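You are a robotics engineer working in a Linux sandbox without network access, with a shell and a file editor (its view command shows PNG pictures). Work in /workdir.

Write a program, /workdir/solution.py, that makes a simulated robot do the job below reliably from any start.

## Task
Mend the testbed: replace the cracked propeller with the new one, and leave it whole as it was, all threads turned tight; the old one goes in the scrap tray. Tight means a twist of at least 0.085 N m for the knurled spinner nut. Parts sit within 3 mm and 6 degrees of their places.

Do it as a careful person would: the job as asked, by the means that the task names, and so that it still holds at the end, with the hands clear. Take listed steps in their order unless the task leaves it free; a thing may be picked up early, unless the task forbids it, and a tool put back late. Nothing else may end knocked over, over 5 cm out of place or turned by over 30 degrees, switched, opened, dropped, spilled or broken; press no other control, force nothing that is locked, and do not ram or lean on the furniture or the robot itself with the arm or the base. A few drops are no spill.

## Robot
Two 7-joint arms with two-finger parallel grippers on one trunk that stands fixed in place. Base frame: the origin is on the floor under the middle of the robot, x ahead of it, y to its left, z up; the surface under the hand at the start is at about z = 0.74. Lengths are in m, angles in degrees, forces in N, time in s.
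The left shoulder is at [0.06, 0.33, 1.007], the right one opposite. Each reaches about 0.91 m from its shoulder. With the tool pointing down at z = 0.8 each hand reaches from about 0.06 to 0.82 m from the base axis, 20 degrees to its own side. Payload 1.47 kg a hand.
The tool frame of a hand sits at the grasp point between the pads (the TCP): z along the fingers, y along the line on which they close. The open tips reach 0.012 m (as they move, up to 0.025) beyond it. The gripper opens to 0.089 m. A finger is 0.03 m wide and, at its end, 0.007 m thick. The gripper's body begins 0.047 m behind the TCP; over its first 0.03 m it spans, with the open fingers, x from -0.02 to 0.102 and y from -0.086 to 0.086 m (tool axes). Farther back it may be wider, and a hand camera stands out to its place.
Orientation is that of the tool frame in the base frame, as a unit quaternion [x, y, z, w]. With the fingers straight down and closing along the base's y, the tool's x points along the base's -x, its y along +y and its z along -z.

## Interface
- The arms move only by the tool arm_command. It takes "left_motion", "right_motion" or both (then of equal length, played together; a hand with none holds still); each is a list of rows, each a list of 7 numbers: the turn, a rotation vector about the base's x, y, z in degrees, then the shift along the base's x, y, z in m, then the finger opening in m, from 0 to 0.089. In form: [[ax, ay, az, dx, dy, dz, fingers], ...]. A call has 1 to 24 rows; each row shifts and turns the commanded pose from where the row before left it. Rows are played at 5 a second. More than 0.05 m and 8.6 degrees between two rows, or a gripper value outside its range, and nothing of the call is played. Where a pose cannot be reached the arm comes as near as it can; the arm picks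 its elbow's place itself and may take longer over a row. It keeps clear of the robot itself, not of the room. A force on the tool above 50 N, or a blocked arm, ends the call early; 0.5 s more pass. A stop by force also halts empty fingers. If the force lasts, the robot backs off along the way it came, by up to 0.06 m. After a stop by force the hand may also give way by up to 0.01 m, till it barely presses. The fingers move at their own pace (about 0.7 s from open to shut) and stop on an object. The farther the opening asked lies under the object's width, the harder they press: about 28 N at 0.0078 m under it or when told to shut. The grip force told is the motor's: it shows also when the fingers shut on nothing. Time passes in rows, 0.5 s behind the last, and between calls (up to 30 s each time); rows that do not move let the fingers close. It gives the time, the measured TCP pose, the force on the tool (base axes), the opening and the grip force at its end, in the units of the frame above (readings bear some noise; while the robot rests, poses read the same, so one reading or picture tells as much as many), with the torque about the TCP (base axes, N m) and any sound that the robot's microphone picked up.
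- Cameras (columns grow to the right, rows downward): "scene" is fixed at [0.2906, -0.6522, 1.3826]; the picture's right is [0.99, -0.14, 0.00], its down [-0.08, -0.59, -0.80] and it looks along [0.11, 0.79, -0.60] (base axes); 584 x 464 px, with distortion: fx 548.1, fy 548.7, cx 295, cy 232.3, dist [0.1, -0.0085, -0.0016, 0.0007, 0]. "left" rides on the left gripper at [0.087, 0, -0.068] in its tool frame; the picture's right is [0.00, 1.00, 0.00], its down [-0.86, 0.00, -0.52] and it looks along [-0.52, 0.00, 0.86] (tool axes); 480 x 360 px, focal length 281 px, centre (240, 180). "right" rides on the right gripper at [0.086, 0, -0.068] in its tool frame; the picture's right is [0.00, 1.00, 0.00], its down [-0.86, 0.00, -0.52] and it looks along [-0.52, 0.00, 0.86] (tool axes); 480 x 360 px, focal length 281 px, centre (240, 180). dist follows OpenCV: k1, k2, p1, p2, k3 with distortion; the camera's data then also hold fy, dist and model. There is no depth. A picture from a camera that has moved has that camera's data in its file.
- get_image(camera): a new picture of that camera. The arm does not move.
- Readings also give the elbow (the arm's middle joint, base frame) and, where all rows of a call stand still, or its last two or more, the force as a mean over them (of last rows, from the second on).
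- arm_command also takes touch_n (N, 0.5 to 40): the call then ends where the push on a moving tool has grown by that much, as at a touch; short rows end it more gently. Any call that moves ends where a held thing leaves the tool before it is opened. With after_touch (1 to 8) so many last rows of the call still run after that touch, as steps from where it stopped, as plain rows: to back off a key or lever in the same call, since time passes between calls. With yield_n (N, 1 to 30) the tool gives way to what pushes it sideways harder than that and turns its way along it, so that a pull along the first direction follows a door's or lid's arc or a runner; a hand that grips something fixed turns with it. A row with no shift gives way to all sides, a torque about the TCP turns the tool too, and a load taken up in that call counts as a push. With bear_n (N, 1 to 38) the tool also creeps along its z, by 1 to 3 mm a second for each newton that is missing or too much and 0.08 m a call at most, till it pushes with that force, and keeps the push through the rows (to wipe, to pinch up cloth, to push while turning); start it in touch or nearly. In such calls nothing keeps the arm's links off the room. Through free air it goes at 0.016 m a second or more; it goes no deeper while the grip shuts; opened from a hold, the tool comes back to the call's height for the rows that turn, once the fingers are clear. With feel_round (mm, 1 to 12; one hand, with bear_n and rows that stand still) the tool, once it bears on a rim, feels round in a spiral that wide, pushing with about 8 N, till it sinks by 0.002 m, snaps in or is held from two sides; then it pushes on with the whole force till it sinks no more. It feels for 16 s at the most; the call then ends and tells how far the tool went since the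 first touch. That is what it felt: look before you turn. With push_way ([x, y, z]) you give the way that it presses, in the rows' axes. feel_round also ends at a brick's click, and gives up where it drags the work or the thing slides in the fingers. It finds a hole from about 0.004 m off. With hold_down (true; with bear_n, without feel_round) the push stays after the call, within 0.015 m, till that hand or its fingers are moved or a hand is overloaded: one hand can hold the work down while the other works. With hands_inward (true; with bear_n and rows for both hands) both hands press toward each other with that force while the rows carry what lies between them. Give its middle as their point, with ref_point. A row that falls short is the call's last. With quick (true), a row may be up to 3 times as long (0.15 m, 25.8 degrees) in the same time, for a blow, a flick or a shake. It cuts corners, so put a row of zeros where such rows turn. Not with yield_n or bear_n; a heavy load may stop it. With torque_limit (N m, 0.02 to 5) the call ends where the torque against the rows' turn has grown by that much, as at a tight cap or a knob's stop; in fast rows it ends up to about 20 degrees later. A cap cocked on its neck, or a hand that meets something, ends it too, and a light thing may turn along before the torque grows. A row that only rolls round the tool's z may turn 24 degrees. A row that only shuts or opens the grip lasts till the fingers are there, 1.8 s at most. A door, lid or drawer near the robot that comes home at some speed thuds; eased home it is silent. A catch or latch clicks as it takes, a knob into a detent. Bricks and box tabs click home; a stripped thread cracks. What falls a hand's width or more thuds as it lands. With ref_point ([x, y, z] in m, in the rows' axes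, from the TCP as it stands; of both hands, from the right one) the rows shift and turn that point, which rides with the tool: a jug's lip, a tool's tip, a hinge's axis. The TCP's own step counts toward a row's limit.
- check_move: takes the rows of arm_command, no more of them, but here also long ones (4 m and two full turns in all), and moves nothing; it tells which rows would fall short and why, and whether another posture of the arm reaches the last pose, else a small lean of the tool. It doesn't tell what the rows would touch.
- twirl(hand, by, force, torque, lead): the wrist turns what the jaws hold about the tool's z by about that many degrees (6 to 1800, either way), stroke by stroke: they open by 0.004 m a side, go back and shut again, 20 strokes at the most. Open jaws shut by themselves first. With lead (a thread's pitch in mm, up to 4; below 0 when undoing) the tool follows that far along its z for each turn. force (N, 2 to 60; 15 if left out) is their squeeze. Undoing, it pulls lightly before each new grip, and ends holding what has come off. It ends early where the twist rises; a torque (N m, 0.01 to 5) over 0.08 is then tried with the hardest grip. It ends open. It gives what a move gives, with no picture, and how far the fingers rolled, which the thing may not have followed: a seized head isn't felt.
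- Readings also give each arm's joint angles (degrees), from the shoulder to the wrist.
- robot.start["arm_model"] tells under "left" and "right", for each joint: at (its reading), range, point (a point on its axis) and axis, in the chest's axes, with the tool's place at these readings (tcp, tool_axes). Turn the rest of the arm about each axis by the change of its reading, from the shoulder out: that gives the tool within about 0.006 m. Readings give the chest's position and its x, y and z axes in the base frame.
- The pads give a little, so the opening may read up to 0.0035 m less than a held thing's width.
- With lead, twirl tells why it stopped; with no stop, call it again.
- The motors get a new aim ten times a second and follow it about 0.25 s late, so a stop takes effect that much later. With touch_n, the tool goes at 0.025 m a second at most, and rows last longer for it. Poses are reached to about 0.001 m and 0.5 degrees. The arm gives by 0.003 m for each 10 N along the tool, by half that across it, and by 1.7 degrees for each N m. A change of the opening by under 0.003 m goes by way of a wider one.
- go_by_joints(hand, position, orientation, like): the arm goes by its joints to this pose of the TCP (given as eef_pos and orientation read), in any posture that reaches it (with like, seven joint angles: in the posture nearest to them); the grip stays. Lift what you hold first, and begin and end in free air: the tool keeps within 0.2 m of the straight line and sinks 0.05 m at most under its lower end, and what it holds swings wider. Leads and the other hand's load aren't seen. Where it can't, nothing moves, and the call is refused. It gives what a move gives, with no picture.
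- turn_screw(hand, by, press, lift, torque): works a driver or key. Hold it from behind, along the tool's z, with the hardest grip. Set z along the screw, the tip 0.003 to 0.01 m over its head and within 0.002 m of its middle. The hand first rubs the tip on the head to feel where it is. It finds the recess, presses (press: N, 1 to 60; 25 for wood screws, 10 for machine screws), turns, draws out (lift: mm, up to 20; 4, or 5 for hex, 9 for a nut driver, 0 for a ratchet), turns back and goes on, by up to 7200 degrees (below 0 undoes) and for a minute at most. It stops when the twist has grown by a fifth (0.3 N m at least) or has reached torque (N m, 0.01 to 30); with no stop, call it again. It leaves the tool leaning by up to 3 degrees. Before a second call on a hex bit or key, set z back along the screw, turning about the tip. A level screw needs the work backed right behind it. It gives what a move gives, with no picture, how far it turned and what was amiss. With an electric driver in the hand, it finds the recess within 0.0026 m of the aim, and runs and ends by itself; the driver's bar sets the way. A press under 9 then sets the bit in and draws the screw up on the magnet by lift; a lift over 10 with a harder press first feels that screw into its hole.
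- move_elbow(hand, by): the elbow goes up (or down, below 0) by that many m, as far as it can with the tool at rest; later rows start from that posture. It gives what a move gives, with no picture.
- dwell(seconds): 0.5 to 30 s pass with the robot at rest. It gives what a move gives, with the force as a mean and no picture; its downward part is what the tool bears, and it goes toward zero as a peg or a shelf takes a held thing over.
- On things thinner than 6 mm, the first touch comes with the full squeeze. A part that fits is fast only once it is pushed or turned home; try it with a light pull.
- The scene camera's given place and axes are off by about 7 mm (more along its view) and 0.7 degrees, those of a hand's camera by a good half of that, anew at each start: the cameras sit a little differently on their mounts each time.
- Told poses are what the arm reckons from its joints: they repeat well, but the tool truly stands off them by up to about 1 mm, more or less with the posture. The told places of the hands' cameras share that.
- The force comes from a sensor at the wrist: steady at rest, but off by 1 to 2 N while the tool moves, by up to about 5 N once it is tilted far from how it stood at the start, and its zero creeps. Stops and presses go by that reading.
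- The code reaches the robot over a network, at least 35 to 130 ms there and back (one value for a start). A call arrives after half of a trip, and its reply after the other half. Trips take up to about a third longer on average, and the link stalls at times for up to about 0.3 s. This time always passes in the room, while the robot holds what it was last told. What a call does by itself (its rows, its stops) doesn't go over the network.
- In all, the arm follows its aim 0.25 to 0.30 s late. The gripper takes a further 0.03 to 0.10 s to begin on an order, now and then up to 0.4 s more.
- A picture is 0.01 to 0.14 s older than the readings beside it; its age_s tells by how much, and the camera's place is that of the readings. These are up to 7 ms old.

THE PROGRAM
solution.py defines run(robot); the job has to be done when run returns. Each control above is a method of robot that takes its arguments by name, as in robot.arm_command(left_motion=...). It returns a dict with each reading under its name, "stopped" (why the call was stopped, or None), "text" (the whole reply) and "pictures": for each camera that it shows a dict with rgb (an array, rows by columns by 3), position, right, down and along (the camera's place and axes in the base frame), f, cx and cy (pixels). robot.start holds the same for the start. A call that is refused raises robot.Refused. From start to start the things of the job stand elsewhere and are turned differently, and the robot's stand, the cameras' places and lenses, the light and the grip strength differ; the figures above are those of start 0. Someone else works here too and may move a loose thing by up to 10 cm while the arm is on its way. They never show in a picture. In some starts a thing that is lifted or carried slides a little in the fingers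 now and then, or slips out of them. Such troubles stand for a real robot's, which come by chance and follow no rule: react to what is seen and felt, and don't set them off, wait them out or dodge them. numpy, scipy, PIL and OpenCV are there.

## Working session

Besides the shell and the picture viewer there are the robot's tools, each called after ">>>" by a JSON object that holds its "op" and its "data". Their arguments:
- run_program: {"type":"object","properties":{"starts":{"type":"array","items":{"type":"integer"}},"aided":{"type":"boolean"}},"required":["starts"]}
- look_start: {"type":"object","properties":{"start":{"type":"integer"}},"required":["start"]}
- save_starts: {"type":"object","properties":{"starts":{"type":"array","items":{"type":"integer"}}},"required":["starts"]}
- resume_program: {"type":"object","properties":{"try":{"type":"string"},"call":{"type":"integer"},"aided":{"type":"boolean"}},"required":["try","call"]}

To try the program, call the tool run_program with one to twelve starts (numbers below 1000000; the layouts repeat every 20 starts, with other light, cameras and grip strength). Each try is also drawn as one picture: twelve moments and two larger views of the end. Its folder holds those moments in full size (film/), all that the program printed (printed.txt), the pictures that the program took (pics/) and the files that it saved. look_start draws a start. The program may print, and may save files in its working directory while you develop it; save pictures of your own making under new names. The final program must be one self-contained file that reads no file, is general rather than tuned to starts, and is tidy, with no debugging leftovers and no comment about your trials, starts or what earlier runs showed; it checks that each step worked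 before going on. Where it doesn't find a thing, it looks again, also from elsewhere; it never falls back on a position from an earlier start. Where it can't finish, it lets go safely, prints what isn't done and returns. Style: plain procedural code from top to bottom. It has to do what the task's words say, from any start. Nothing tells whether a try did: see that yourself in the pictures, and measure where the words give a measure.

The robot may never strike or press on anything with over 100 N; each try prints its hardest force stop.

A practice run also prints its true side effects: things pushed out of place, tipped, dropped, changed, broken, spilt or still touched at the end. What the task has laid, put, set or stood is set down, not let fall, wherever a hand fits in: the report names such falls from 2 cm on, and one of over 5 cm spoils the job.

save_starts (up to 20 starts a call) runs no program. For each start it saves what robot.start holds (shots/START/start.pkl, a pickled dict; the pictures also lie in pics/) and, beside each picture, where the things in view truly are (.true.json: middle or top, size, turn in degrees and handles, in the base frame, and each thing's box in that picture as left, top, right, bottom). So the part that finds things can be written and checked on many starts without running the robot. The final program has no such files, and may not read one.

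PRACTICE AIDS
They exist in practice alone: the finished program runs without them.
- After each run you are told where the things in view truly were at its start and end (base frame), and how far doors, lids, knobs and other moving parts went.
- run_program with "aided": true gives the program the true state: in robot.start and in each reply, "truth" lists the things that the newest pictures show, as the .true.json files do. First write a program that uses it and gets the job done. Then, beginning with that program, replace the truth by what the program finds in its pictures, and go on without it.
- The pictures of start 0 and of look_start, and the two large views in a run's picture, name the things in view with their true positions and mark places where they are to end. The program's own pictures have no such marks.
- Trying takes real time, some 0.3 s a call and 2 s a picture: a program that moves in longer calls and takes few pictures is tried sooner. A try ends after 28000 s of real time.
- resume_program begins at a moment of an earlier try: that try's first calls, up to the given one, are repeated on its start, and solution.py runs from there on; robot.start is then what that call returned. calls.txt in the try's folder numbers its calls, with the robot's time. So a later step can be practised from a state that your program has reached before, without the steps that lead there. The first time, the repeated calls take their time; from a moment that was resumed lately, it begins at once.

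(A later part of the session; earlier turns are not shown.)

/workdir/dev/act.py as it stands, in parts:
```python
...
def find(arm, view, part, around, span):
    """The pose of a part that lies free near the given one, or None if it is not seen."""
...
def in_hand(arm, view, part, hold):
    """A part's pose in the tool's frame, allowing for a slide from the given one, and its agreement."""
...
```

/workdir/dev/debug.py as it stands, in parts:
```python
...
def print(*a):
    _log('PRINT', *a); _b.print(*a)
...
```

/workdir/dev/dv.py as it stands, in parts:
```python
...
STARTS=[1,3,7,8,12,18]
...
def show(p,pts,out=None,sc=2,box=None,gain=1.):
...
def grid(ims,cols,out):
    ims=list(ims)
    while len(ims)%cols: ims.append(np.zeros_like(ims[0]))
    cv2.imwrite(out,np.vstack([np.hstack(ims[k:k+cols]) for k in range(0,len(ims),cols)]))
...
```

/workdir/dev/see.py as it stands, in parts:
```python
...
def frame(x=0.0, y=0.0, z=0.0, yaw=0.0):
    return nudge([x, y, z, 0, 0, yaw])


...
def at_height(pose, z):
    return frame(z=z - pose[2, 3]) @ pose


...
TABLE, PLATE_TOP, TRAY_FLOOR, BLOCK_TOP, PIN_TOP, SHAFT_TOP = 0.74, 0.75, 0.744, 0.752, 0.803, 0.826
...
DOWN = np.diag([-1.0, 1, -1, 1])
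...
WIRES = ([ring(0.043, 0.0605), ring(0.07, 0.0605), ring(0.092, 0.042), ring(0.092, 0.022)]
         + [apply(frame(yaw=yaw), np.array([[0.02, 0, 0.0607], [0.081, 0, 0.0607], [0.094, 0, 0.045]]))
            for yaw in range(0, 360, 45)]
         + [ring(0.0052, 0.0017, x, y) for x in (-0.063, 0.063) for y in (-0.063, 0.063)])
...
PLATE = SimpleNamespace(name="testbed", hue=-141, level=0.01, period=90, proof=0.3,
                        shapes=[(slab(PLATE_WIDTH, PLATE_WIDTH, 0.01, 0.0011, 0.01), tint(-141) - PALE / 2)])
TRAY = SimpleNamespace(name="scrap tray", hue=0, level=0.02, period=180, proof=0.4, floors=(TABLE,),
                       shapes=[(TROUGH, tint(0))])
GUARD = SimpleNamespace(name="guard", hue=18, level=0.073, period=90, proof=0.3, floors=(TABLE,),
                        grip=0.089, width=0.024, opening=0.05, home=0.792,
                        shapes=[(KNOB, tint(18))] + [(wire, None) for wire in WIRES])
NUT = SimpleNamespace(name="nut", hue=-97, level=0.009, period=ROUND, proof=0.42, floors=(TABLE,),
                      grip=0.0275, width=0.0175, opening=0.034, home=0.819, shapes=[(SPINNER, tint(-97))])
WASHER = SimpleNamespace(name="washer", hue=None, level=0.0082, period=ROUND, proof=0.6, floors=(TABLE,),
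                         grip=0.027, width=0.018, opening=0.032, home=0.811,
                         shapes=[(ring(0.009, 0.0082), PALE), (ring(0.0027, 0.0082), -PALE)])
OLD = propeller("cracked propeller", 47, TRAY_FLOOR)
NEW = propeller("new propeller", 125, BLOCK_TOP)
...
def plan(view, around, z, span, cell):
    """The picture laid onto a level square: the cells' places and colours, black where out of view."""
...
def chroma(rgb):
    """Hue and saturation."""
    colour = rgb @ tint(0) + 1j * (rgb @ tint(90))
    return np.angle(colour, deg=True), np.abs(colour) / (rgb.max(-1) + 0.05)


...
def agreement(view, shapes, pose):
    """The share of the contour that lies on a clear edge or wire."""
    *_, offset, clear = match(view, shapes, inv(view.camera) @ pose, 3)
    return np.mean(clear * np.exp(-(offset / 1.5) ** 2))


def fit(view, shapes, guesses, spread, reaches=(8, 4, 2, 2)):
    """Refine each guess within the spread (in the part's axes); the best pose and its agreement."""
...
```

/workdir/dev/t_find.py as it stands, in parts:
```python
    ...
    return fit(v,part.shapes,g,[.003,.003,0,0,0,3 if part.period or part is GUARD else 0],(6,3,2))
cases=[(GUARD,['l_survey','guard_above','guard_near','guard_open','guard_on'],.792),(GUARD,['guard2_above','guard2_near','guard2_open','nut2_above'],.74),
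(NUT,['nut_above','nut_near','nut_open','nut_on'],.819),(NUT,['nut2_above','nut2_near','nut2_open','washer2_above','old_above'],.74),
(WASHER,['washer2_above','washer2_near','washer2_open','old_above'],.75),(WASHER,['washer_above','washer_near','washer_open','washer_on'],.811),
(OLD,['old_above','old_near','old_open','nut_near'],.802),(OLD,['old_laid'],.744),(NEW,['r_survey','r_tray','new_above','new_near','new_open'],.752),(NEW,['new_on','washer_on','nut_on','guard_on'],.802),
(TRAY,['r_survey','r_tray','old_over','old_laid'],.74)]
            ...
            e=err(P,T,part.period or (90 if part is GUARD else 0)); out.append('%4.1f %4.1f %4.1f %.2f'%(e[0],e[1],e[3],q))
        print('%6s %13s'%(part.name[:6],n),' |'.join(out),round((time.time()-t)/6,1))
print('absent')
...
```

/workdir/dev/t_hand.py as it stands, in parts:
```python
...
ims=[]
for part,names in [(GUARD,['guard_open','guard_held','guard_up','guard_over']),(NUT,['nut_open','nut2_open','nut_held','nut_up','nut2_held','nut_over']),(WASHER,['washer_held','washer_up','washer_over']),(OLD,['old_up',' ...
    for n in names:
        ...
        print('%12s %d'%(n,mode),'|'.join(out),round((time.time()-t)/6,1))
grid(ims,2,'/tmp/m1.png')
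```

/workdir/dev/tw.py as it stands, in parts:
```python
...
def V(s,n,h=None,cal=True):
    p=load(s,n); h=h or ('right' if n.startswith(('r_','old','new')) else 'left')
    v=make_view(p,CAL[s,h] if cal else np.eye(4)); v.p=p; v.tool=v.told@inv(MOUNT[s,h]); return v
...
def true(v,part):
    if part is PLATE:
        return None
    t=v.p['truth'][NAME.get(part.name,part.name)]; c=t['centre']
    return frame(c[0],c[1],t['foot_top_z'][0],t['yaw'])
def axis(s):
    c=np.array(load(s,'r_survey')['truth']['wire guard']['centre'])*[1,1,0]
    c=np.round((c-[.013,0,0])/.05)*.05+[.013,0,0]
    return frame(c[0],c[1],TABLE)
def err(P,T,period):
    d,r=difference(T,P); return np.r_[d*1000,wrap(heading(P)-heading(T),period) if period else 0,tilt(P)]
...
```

```bash
cd /workdir/dev; cat > t_act.py <<'E'
from tw import *
import act
from act import *
def A(s,h='left'):
    return SimpleNamespace(scene=SimpleNamespace(bed=axis(s),blades=-90,places={}),yaw=0 if h=='left' else -60,held=None)
print('slides')
for part,names in [(NUT,['nut2_open','nut2_held','nut_over','nut_up']),(WASHER,['washer2_open','washer2_held','washer_over','washer_up'])]:
    for n in names:
        out=[]
        for s in STARTS:
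            v=V(s,n); hold=inv(frame(z=part.grip)@DOWN)
            h,q=in_hand(A(s),v,part,hold); T=inv(v.tool)@true(v,part)
            out.append('%4.1f (true x%4.1f z%4.1f) %.2f'%((h[2,3]-hold[2,3])*1000,T[0,3]*1000,(T[2,3]-hold[2,3])*1000,q))
        print('%13s'%n,' | '.join(out))
print('free')
ims=[]
for s in STARTS:
    v=V(s,'l_survey'); wish=axis(s)@frame(-.04,.205); radius=.098
    places, rgb = plan(v, wish, TABLE, radius + 0.06, 0.002)
    shade = np.log(cv2.GaussianBlur(rgb.mean(2), (0, 0), 0.8) + 0.02)
    bare = (chroma(cv2.blur(rgb, (3, 3)))[1] < 0.2) & (shade > -1.2) & (norm(np.gradient(shade), axis=0) < 0.07)
    room = cv2.distanceTransform(np.pad(bare, 1).astype(np.uint8), cv2.DIST_L2, 5)[1:-1, 1:-1] * 0.002
    print(s,room.max(), room[79,79])
    im=np.clip(rgb[...,::-1]*180,0,255).astype(np.uint8); m=im.copy(); m[~bare]=(255,0,255); m[room>=radius]=(0,255,0)
    ims.append(cv2.resize(np.vstack([im,m]),None,fx=2,fy=2))
grid(ims,6,'/tmp/m1.png')
cases=[(GUARD,['guard_above','guard_near','guard_on','guard2_above','guard2_near']),
(NUT,['nut_above','nut_near','nut_on','nut2_above','nut2_near']),
(WASHER,['washer2_above','washer2_near','washer_above','washer_near','washer_on']),
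(OLD,['old_above','old_near','old_laid']),(NEW,['r_tray','new_above','new_near','new_on']),
(TRAY,['r_tray','old_over','old_laid'])]
for part,names in cases:
    for n in names:
        out=[];t=time.time()
        for s in STARTS:
            v=V(s,n); T=true(v,part); P=act.find(A(s),v,part,frame(.005,.004)@T,.12)
            if P is None: out.append('          --        '); continue
            e=err(P,T,part.period); out.append('%4.1f %4.1f %4.1f %4.1f %.1f'%tuple(e))
        print('%6s %13s'%(part.name[:6],n),' |'.join(out),round((time.time()-t)/6,1))
E
python3 t_act.py
```

```text
slides
    nut2_open -1.3 (true x-0.0 z-0.5) 0.38 | -0.5 (true x-0.5 z 0.2) 0.51 |  0.0 (true x 0.3 z-0.0) 0.53 | -1.4 (true x-1.1 z-0.3) 0.47 | -0.2 (true x-0.0 z 0.2) 0.47 | -0.0 (true x 0.3 z-0.2) 0.19
    nut2_held -1.3 (true x-1.0 z-0.6) 0.16 | -0.1 (true x-0.3 z 0.3) 0.25 | -0.1 (true x 0.3 z-0.2) 0.31 | -1.4 (true x-1.2 z-0.3) 0.23 | -0.1 (true x 0.2 z 0.4) 0.30 | -0.5 (true x 0.1 z-0.2) 0.21
     nut_over -1.1 (true x-1.0 z-0.7) 0.16 |  0.3 (true x 0.4 z 0.4) 0.23 | -3.5 (true x 0.0 z-3.7) 0.14 | -1.6 (true x-1.3 z 0.1) 0.25 |  0.3 (true x 0.3 z-0.5) 0.20 | -0.5 (true x-0.2 z-0.6) 0.22
       nut_up  0.7 (true x 0.6 z 1.4) 0.23 | -1.1 (true x 0.2 z-1.1) 0.17 |  1.1 (true x 0.9 z 1.5) 0.23 | -1.3 (true x-0.0 z-1.6) 0.27 |  1.5 (true x-0.0 z 2.1) 0.22 | -2.2 (true x-0.5 z-1.3) 0.19
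 washer2_open -1.9 (true x-0.8 z-0.4) 0.78 | -0.4 (true x-0.7 z 0.2) 0.80 | -2.3 (true x-0.8 z-0.7) 0.88 |  0.4 (true x-0.9 z 0.9) 0.85 |  0.2 (true x 0.4 z 0.3) 0.86 |  0.6 (true x-0.3 z 0.7) 0.53
 washer2_held -2.0 (true x-1.6 z-0.4) 0.88 | -0.6 (true x-0.6 z 0.1) 0.79 | -2.0 (true x-0.7 z-0.6) 0.80 |  0.2 (true x-0.8 z 1.0) 0.83 |  0.0 (true x 0.4 z 0.2) 0.83 |  0.3 (true x-0.3 z 0.6) 0.84
  washer_over -2.2 (true x-1.3 z-0.3) 0.78 | -1.4 (true x-0.5 z-0.2) 0.58 | -2.2 (true x-0.9 z-0.3) 0.74 |  0.2 (true x-0.9 z 0.4) 0.78 | -0.6 (true x 0.1 z-0.3) 0.58 |  0.1 (true x-0.7 z 0.6) 0.89
    washer_up -1.2 (true x 0.2 z-0.4) 0.82 | -0.9 (true x-0.0 z-0.1) 0.61 | -2.0 (true x-0.8 z-0.2) 0.75 | -2.2 (true x-1.1 z-1.1) 0.71 | -0.7 (true x 0.1 z 0.2) 0.57 |  0.1 (true x 0.1 z-0.6) 0.89
free
1 0.11800001 0.09
3 0.120000005 0.086
7 0.120000005 0.082
8 0.11800001 0.080000006
12 0.11800001 0.080000006
18 0.11800001 0.080000006
 guard   guard_above -0.0  0.0  1.0 -0.1 0.0 |-0.1 -0.1  0.1 -0.1 0.2 | 0.1 -0.1  0.3 -0.0 0.2 |-0.0  0.2  0.3 -0.1 0.3 | 0.4 -0.3 -0.2 -0.0 0.2 |-0.5  0.4 -0.1  0.0 0.1 1.8
 guard    guard_near  0.3  0.5  0.1 -0.0 0.2 |-0.3 -0.3  0.1 -45.0 0.3 |-0.3  0.1 -0.1 45.0 0.2 |-0.4  0.3 -0.2  0.0 0.5 |-0.2 -0.2  0.1 44.9 0.4 |-0.7 -0.3  0.2 44.9 0.2 1.8
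 guard      guard_on  0.1 -0.3  0.0 -0.2 0.5 |-0.4 -0.1  0.0 -0.1 0.2 | 0.5 -0.1  0.3  0.0 0.3 |-0.0  0.7  0.2  0.0 0.3 | 0.2 -0.3 -0.6 -0.0 0.0 | 0.7 -0.4  0.7  0.1 0.6 1.7
 guard  guard2_above  0.1  0.4  0.1 -0.0 0.3 | 0.5  0.9  0.5  0.0 0.2 | 0.4 -0.2  0.9 -44.8 0.4 |-0.3 -0.4  0.5 -44.9 0.1 | 0.7  0.1  0.3 -0.1 0.2 | 0.2 -0.7  1.2 -44.8 0.4 1.2
 guard   guard2_near  0.0  0.2 -0.0 -0.2 0.3 | 0.6  0.5 -0.0 44.9 0.0 | 0.5 -0.2  0.5 44.8 0.1 |-0.6 -0.2 -0.3 -44.9 0.4 | 0.3  0.4  0.2 44.9 0.2 |-0.2 -0.9  0.8 -45.0 0.3 1.2
   nut     nut_above -0.0  0.0  0.5 -0.0 0.0 |-0.2 -0.0 -0.5 -0.0 0.0 |-0.1  0.1  0.9 -0.1 0.0 | 0.1  0.8 -0.9 -0.0 0.0 |-0.6 -0.3 -0.8 -0.1 0.0 |-0.8 -0.1 -0.2 -0.1 0.0 0.1
   nut      nut_near  0.1  0.5  1.0  0.0 0.0 | 0.1 -0.4  0.7  0.0 0.0 |-0.3  0.1  0.3 -0.0 0.0 |-0.4  0.8  0.4 -0.0 0.0 | 0.0 -0.2  0.3  0.0 0.0 |-1.1 -0.0  0.1 -0.0 0.0 0.1
   nut        nut_on -0.2  0.5  0.8  0.0 0.0 |-0.0 -0.6  0.9 -0.0 0.0 |-0.2  0.3  0.4 -0.0 0.0 |-0.1  0.2  0.6  0.0 0.0 |-0.3 -0.0  0.9 -0.0 0.0 |-0.3 -0.4  0.6 -0.0 0.0 0.1
   nut    nut2_above  0.8 -0.1  0.0  0.0 0.0 | 0.2  0.2  0.0  0.0 0.0 | 0.5  0.3  0.0  0.0 0.0 |-0.1  0.1  0.0  0.0 0.0 | 0.3  0.2  0.0  0.0 0.0 | 0.8 -0.1  0.0  0.0 0.0 0.1
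   nut     nut2_near  0.7  0.3  0.0  0.0 0.0 | 0.3 -0.2  0.0  0.0 0.0 | 0.2  0.5  0.0  0.0 0.0 | 0.9  0.1  0.0  0.0 0.0 | 0.3 -0.1  0.0  0.0 0.0 | 0.5 -0.8  0.0  0.0 0.0 0.1
washer washer2_above  1.0  0.0  0.0  0.0 0.0 | 0.1  0.3  0.0  0.0 0.0 | 0.5 -0.0  0.0  0.0 0.0 |-1.2  0.0  0.0  0.0 0.0 | 0.3  0.1  0.0  0.0 0.0 |-0.1 -0.1  0.0  0.0 0.0 0.1
washer  washer2_near  0.6  0.3  0.0  0.0 0.0 |-0.3  0.3  0.0  0.0 0.0 | 0.3  0.0  0.0  0.0 0.0 |-0.6 -0.1  0.0  0.0 0.0 | 0.7  0.2  0.0  0.0 0.0 |-0.5 -0.6  0.0  0.0 0.0 0.1
washer  washer_above -0.2 -0.0  0.8 -0.0 0.0 | 0.1 -0.1 -0.1 -0.0 0.0 |-0.0 -0.1  0.5  0.0 0.0 |          --         |          --         | 0.0 -0.2 -0.9 -0.0 0.0 0.1
washer   washer_near -0.1  0.3  0.7  0.0 0.0 |112.2 -86.0 -71.0  0.0 0.0 | 0.0  0.0  0.6  0.0 0.0 |-0.4  0.2 -0.6 -0.0 0.0 |          --         |-0.3 -0.5 -0.3 -0.0 0.0 0.1
washer     washer_on           --         |-0.6 -0.6 -0.1 -0.0 0.0 | 0.6 -0.1 -0.5  0.0 0.0 |-0.3 -1.0  0.2 -0.0 0.0 |          --         |-0.2 -0.7 -0.5 -0.0 0.0 0.1
cracke     old_above -0.4 -0.2  0.1 -0.0 0.5 |-0.2 -0.0 -0.0  0.0 0.4 | 0.1  0.6  0.3 -0.0 0.4 | 0.1 -0.1  0.6 -0.0 0.5 |-0.2 -0.5  0.2 -0.0 0.4 |-0.7 -0.1  0.1 -0.1 0.2 0.4
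cracke      old_near  0.5 -0.3  0.1 -0.1 0.6 | 0.0  0.5  0.0 -0.0 0.4 | 0.0  0.3  0.5 -0.1 0.3 |-0.2  0.1  0.6 -0.0 0.5 | 0.0 -0.5 -0.0 -0.0 0.3 |-0.4 -0.1 -0.0 -0.1 0.1 0.5
cracke      old_laid  2.0 -0.3 -3.9  0.4 0.2 | 0.5 -0.7 -0.0 -0.2 0.0 | 0.4  0.1 -0.0  0.3 0.2 |-0.1  0.3 -0.0  0.0 0.1 | 0.2 -0.1 -0.3  0.0 0.3 | 0.1 -1.5 -3.7 -0.1 0.2 0.4
new pr        r_tray  1.3  0.8  0.1 -0.7 0.4 |-0.2 -0.1  0.0 -0.4 0.2 |-0.0 -0.2 -0.0  0.3 0.4 | 0.7  0.4  0.0 -0.3 0.3 |          --         | 0.3 -0.5 -0.1  0.1 0.4 0.4
new pr     new_above  0.4  0.1 -0.4 -0.5 0.4 |-0.5 -0.5 -0.4 -0.3 0.1 |-0.2 -0.2 -0.3  0.3 0.1 |-0.8  0.3 -0.7 -0.4 0.5 |-0.4 -0.3 -0.7 -0.2 0.3 |-0.6 -0.2 -0.5  0.2 0.2 0.5
new pr      new_near  0.9  0.1 -0.4 -0.5 0.4 |-0.3 -0.4 -0.5 -0.3 0.2 |-0.1 -0.3 -0.5  0.3 0.2 |-0.4  0.5 -0.3 -0.4 0.2 |-0.5 -0.4 -0.6 -0.2 0.3 |-0.8 -0.1 -0.6  0.2 0.3 0.5
new pr        new_on  0.4 -0.5  0.2  0.1 0.3 |-0.2  0.2  0.3 -0.2 0.5 | 0.6 -0.1  0.4  0.1 0.4 | 0.2  0.6  0.6  0.4 0.4 | 0.1 -0.4 -0.0  0.1 0.2 | 0.1  0.0  0.5  0.0 0.3 0.5
scrap         r_tray  0.7  0.3  0.4 -0.4 0.5 |-0.2 -0.0  0.1 -0.0 0.2 |-0.2 -0.1 -0.2 -0.2 0.1 | 0.8  0.2  0.4  0.0 0.2 | 0.2  0.9  0.0  0.0 0.1 |-0.1 -0.3 -0.2  0.0 0.2 0.2
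scrap       old_over  2.2 -0.6 -0.4 -0.4 0.1 |-0.4  6.5 -0.9 -0.1 0.2 | 0.9  4.6 -0.4 -0.3 0.1 | 0.5 -0.3 -0.1 -0.1 0.3 |-0.1  0.3 -0.7 -0.0 0.1 |-0.4 -0.2 -0.5  0.0 0.3 0.2
scrap       old_laid  0.9  0.2 -0.6 -0.5 0.1 |-0.0 -0.1 -0.3 -0.0 0.1 | 0.1 -0.0 -0.3 -0.2 0.2 | 0.1  0.4 -0.6 -0.1 0.3 |-0.3  0.2 -0.6 -0.0 0.2 |-0.2 -0.3 -0.4 -0.0 0.1 0.2
```

View /tmp/m1.png

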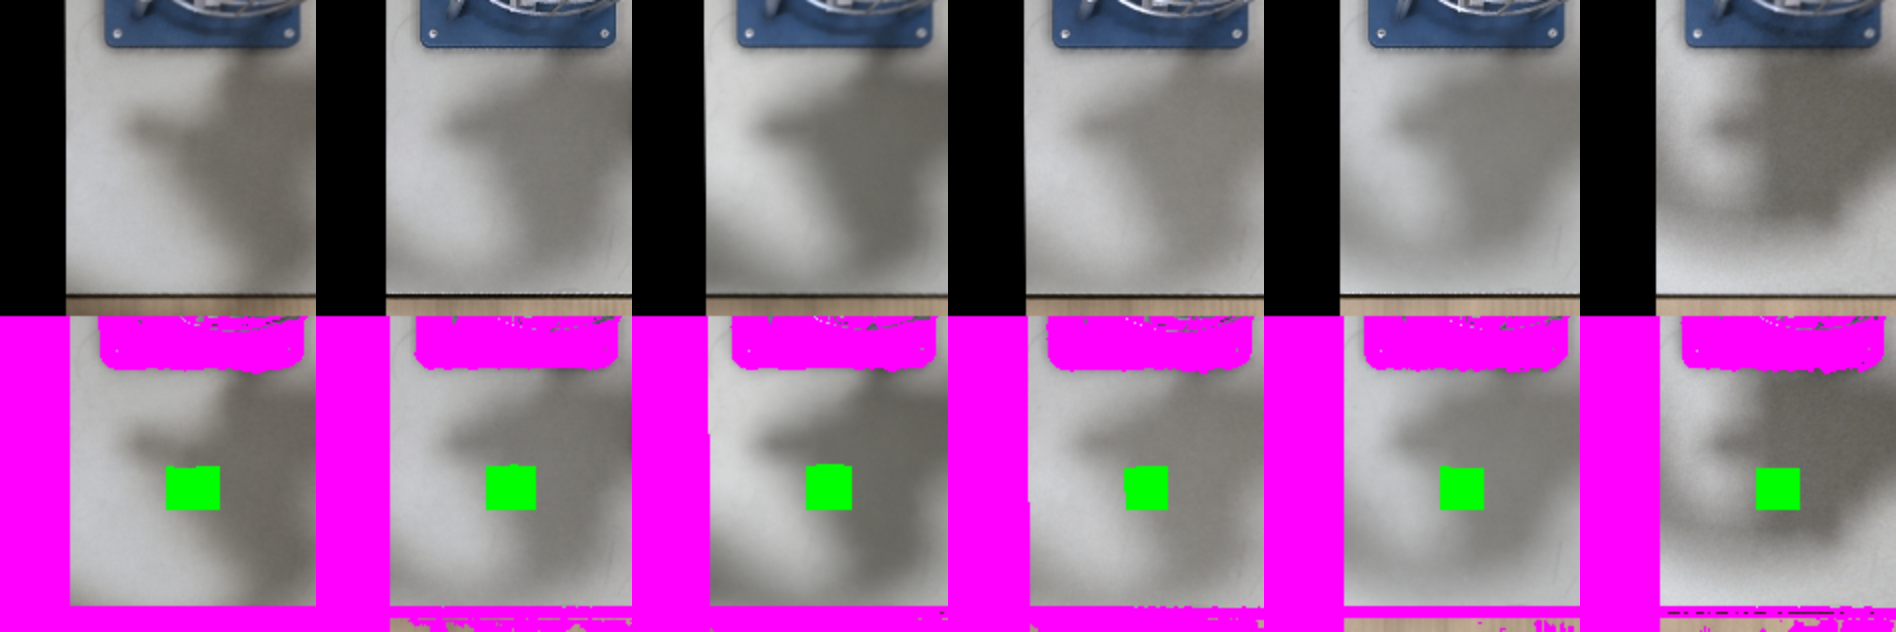

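```bash
cd /workdir/dev; cat > t_g.py <<'E'
from tw import *
ims=[]
for s,n in [(7,'guard2_near'),(3,'guard_near'),(18,'guard2_above'),(12,'guard_over')]:
    v=V(s,n); ims.append(show(v.p,[],gain=1.3))
grid(ims,2,'/tmp/m1.png')
EY=[(w,None) for w in WIRES[-4:]]
for n in ['guard_above','guard_near','guard_on','guard2_above','guard2_near','l_survey']:
    out=[]
    for s in STARTS:
        v=V(s,n); T=true(v,GUARD)
        P,q=fit(v,GUARD.shapes,[T],[.003,.003,.0005,.5,.5,3],(6,3,2)); P2,q2=fit(v,GUARD.shapes,[T@frame(yaw=45)],[.003,.003,.0005,.5,.5,3],(6,3,2))
        out.append('%.2f/%.2f e %.2f/%.2f'%(q,q2,agreement(v,EY,P),agreement(v,EY,P@frame(yaw=45))))
    print('%13s'%n,' | '.join(out))
print('washer on seat')
for n in ['washer_above','washer_near','washer_on','old_near','old_above','new_on','washer_up','nut_near']:
    out=[]
    for s in STARTS:
        v=V(s,n); B,_=fit(v,PLATE.shapes,[axis(s)],[.002,.002,.0002,0,0,.3],(4,2,2))
        P,q=fit(v,WASHER.shapes,[at_height(B,.811+d) for d in (0,.004,.008)],[.0002,.0002,.003,0,0,0],(6,3,2))
        out.append('%.2f z%.1f'%(q,P[2,3]*1000-811))
    print('%13s'%n,' | '.join(out))
E
python3 t_g.py
```

```text
  guard_above 0.73/0.73 e 0.34/0.16 | 0.69/0.68 e 0.38/0.20 | 0.67/0.66 e 0.45/0.12 | 0.67/0.66 e 0.34/0.14 | 0.67/0.65 e 0.40/0.17 | 0.66/0.64 e 0.37/0.13
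   guard_near 0.67/0.65 e 0.39/0.18 | 0.62/0.61 e 0.31/0.12 | 0.60/0.59 e 0.28/0.12 | 0.61/0.60 e 0.26/0.17 | 0.62/0.61 e 0.37/0.13 | 0.60/0.58 e 0.37/0.13
     guard_on 0.71/0.69 e 0.48/0.15 | 0.68/0.67 e 0.39/0.17 | 0.64/0.63 e 0.34/0.17 | 0.67/0.66 e 0.38/0.15 | 0.67/0.66 e 0.36/0.15 | 0.69/0.67 e 0.34/0.12
 guard2_above 0.66/0.65 e 0.33/0.11 | 0.66/0.64 e 0.51/0.12 | 0.61/0.60 e 0.43/0.15 | 0.61/0.59 e 0.37/0.13 | 0.61/0.60 e 0.39/0.14 | 0.61/0.59 e 0.38/0.16
  guard2_near 0.57/0.55 e 0.43/0.11 | 0.60/0.57 e 0.47/0.10 | 0.55/0.54 e 0.32/0.18 | 0.56/0.55 e 0.38/0.12 | 0.55/0.53 e 0.41/0.10 | 0.54/0.52 e 0.43/0.14
     l_survey 0.42/0.41 e 0.18/0.12 | 0.39/0.38 e 0.23/0.14 | 0.37/0.37 e 0.17/0.09 | 0.41/0.42 e 0.19/0.20 | 0.37/0.36 e 0.21/0.14 | 0.34/0.34 e 0.21/0.07
washer on seat
 washer_above 0.80 z0.8 | 0.80 z-0.1 | 0.84 z0.5 | 0.79 z-0.6 | 0.77 z0.2 | 0.82 z-0.9
  washer_near 0.75 z0.7 | 0.79 z-0.0 | 0.76 z0.6 | 0.79 z-0.6 | 0.80 z0.2 | 0.79 z-0.3
    washer_on 0.80 z0.8 | 0.78 z-0.1 | 0.83 z-0.5 | 0.76 z0.2 | 0.80 z0.6 | 0.79 z-0.5
     old_near 0.13 z-1.6 | 0.14 z11.8 | 0.15 z-1.2 | 0.15 z0.3 | 0.13 z-1.1 | 0.15 z0.1
    old_above 0.26 z-4.2 | 0.24 z-4.0 | 0.25 z-5.1 | 0.22 z-4.4 | 0.20 z-4.1 | 0.30 z-4.6
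       new_on 0.26 z-5.1 | 0.19 z-3.6 | 0.32 z-4.9 | 0.13 z12.6 | 0.15 z-3.2 | 0.29 z-4.6
    washer_up 0.22 z-4.9 | 0.26 z-4.6 | 0.14 z12.4 | 0.26 z-3.2 | 0.25 z-3.7 | 0.19 z-4.7
     nut_near 0.34 z-0.3 | 0.40 z-0.7 | 0.35 z12.3 | 0.40 z12.0 | 0.42 z12.3 | 0.34 z-1.1
```

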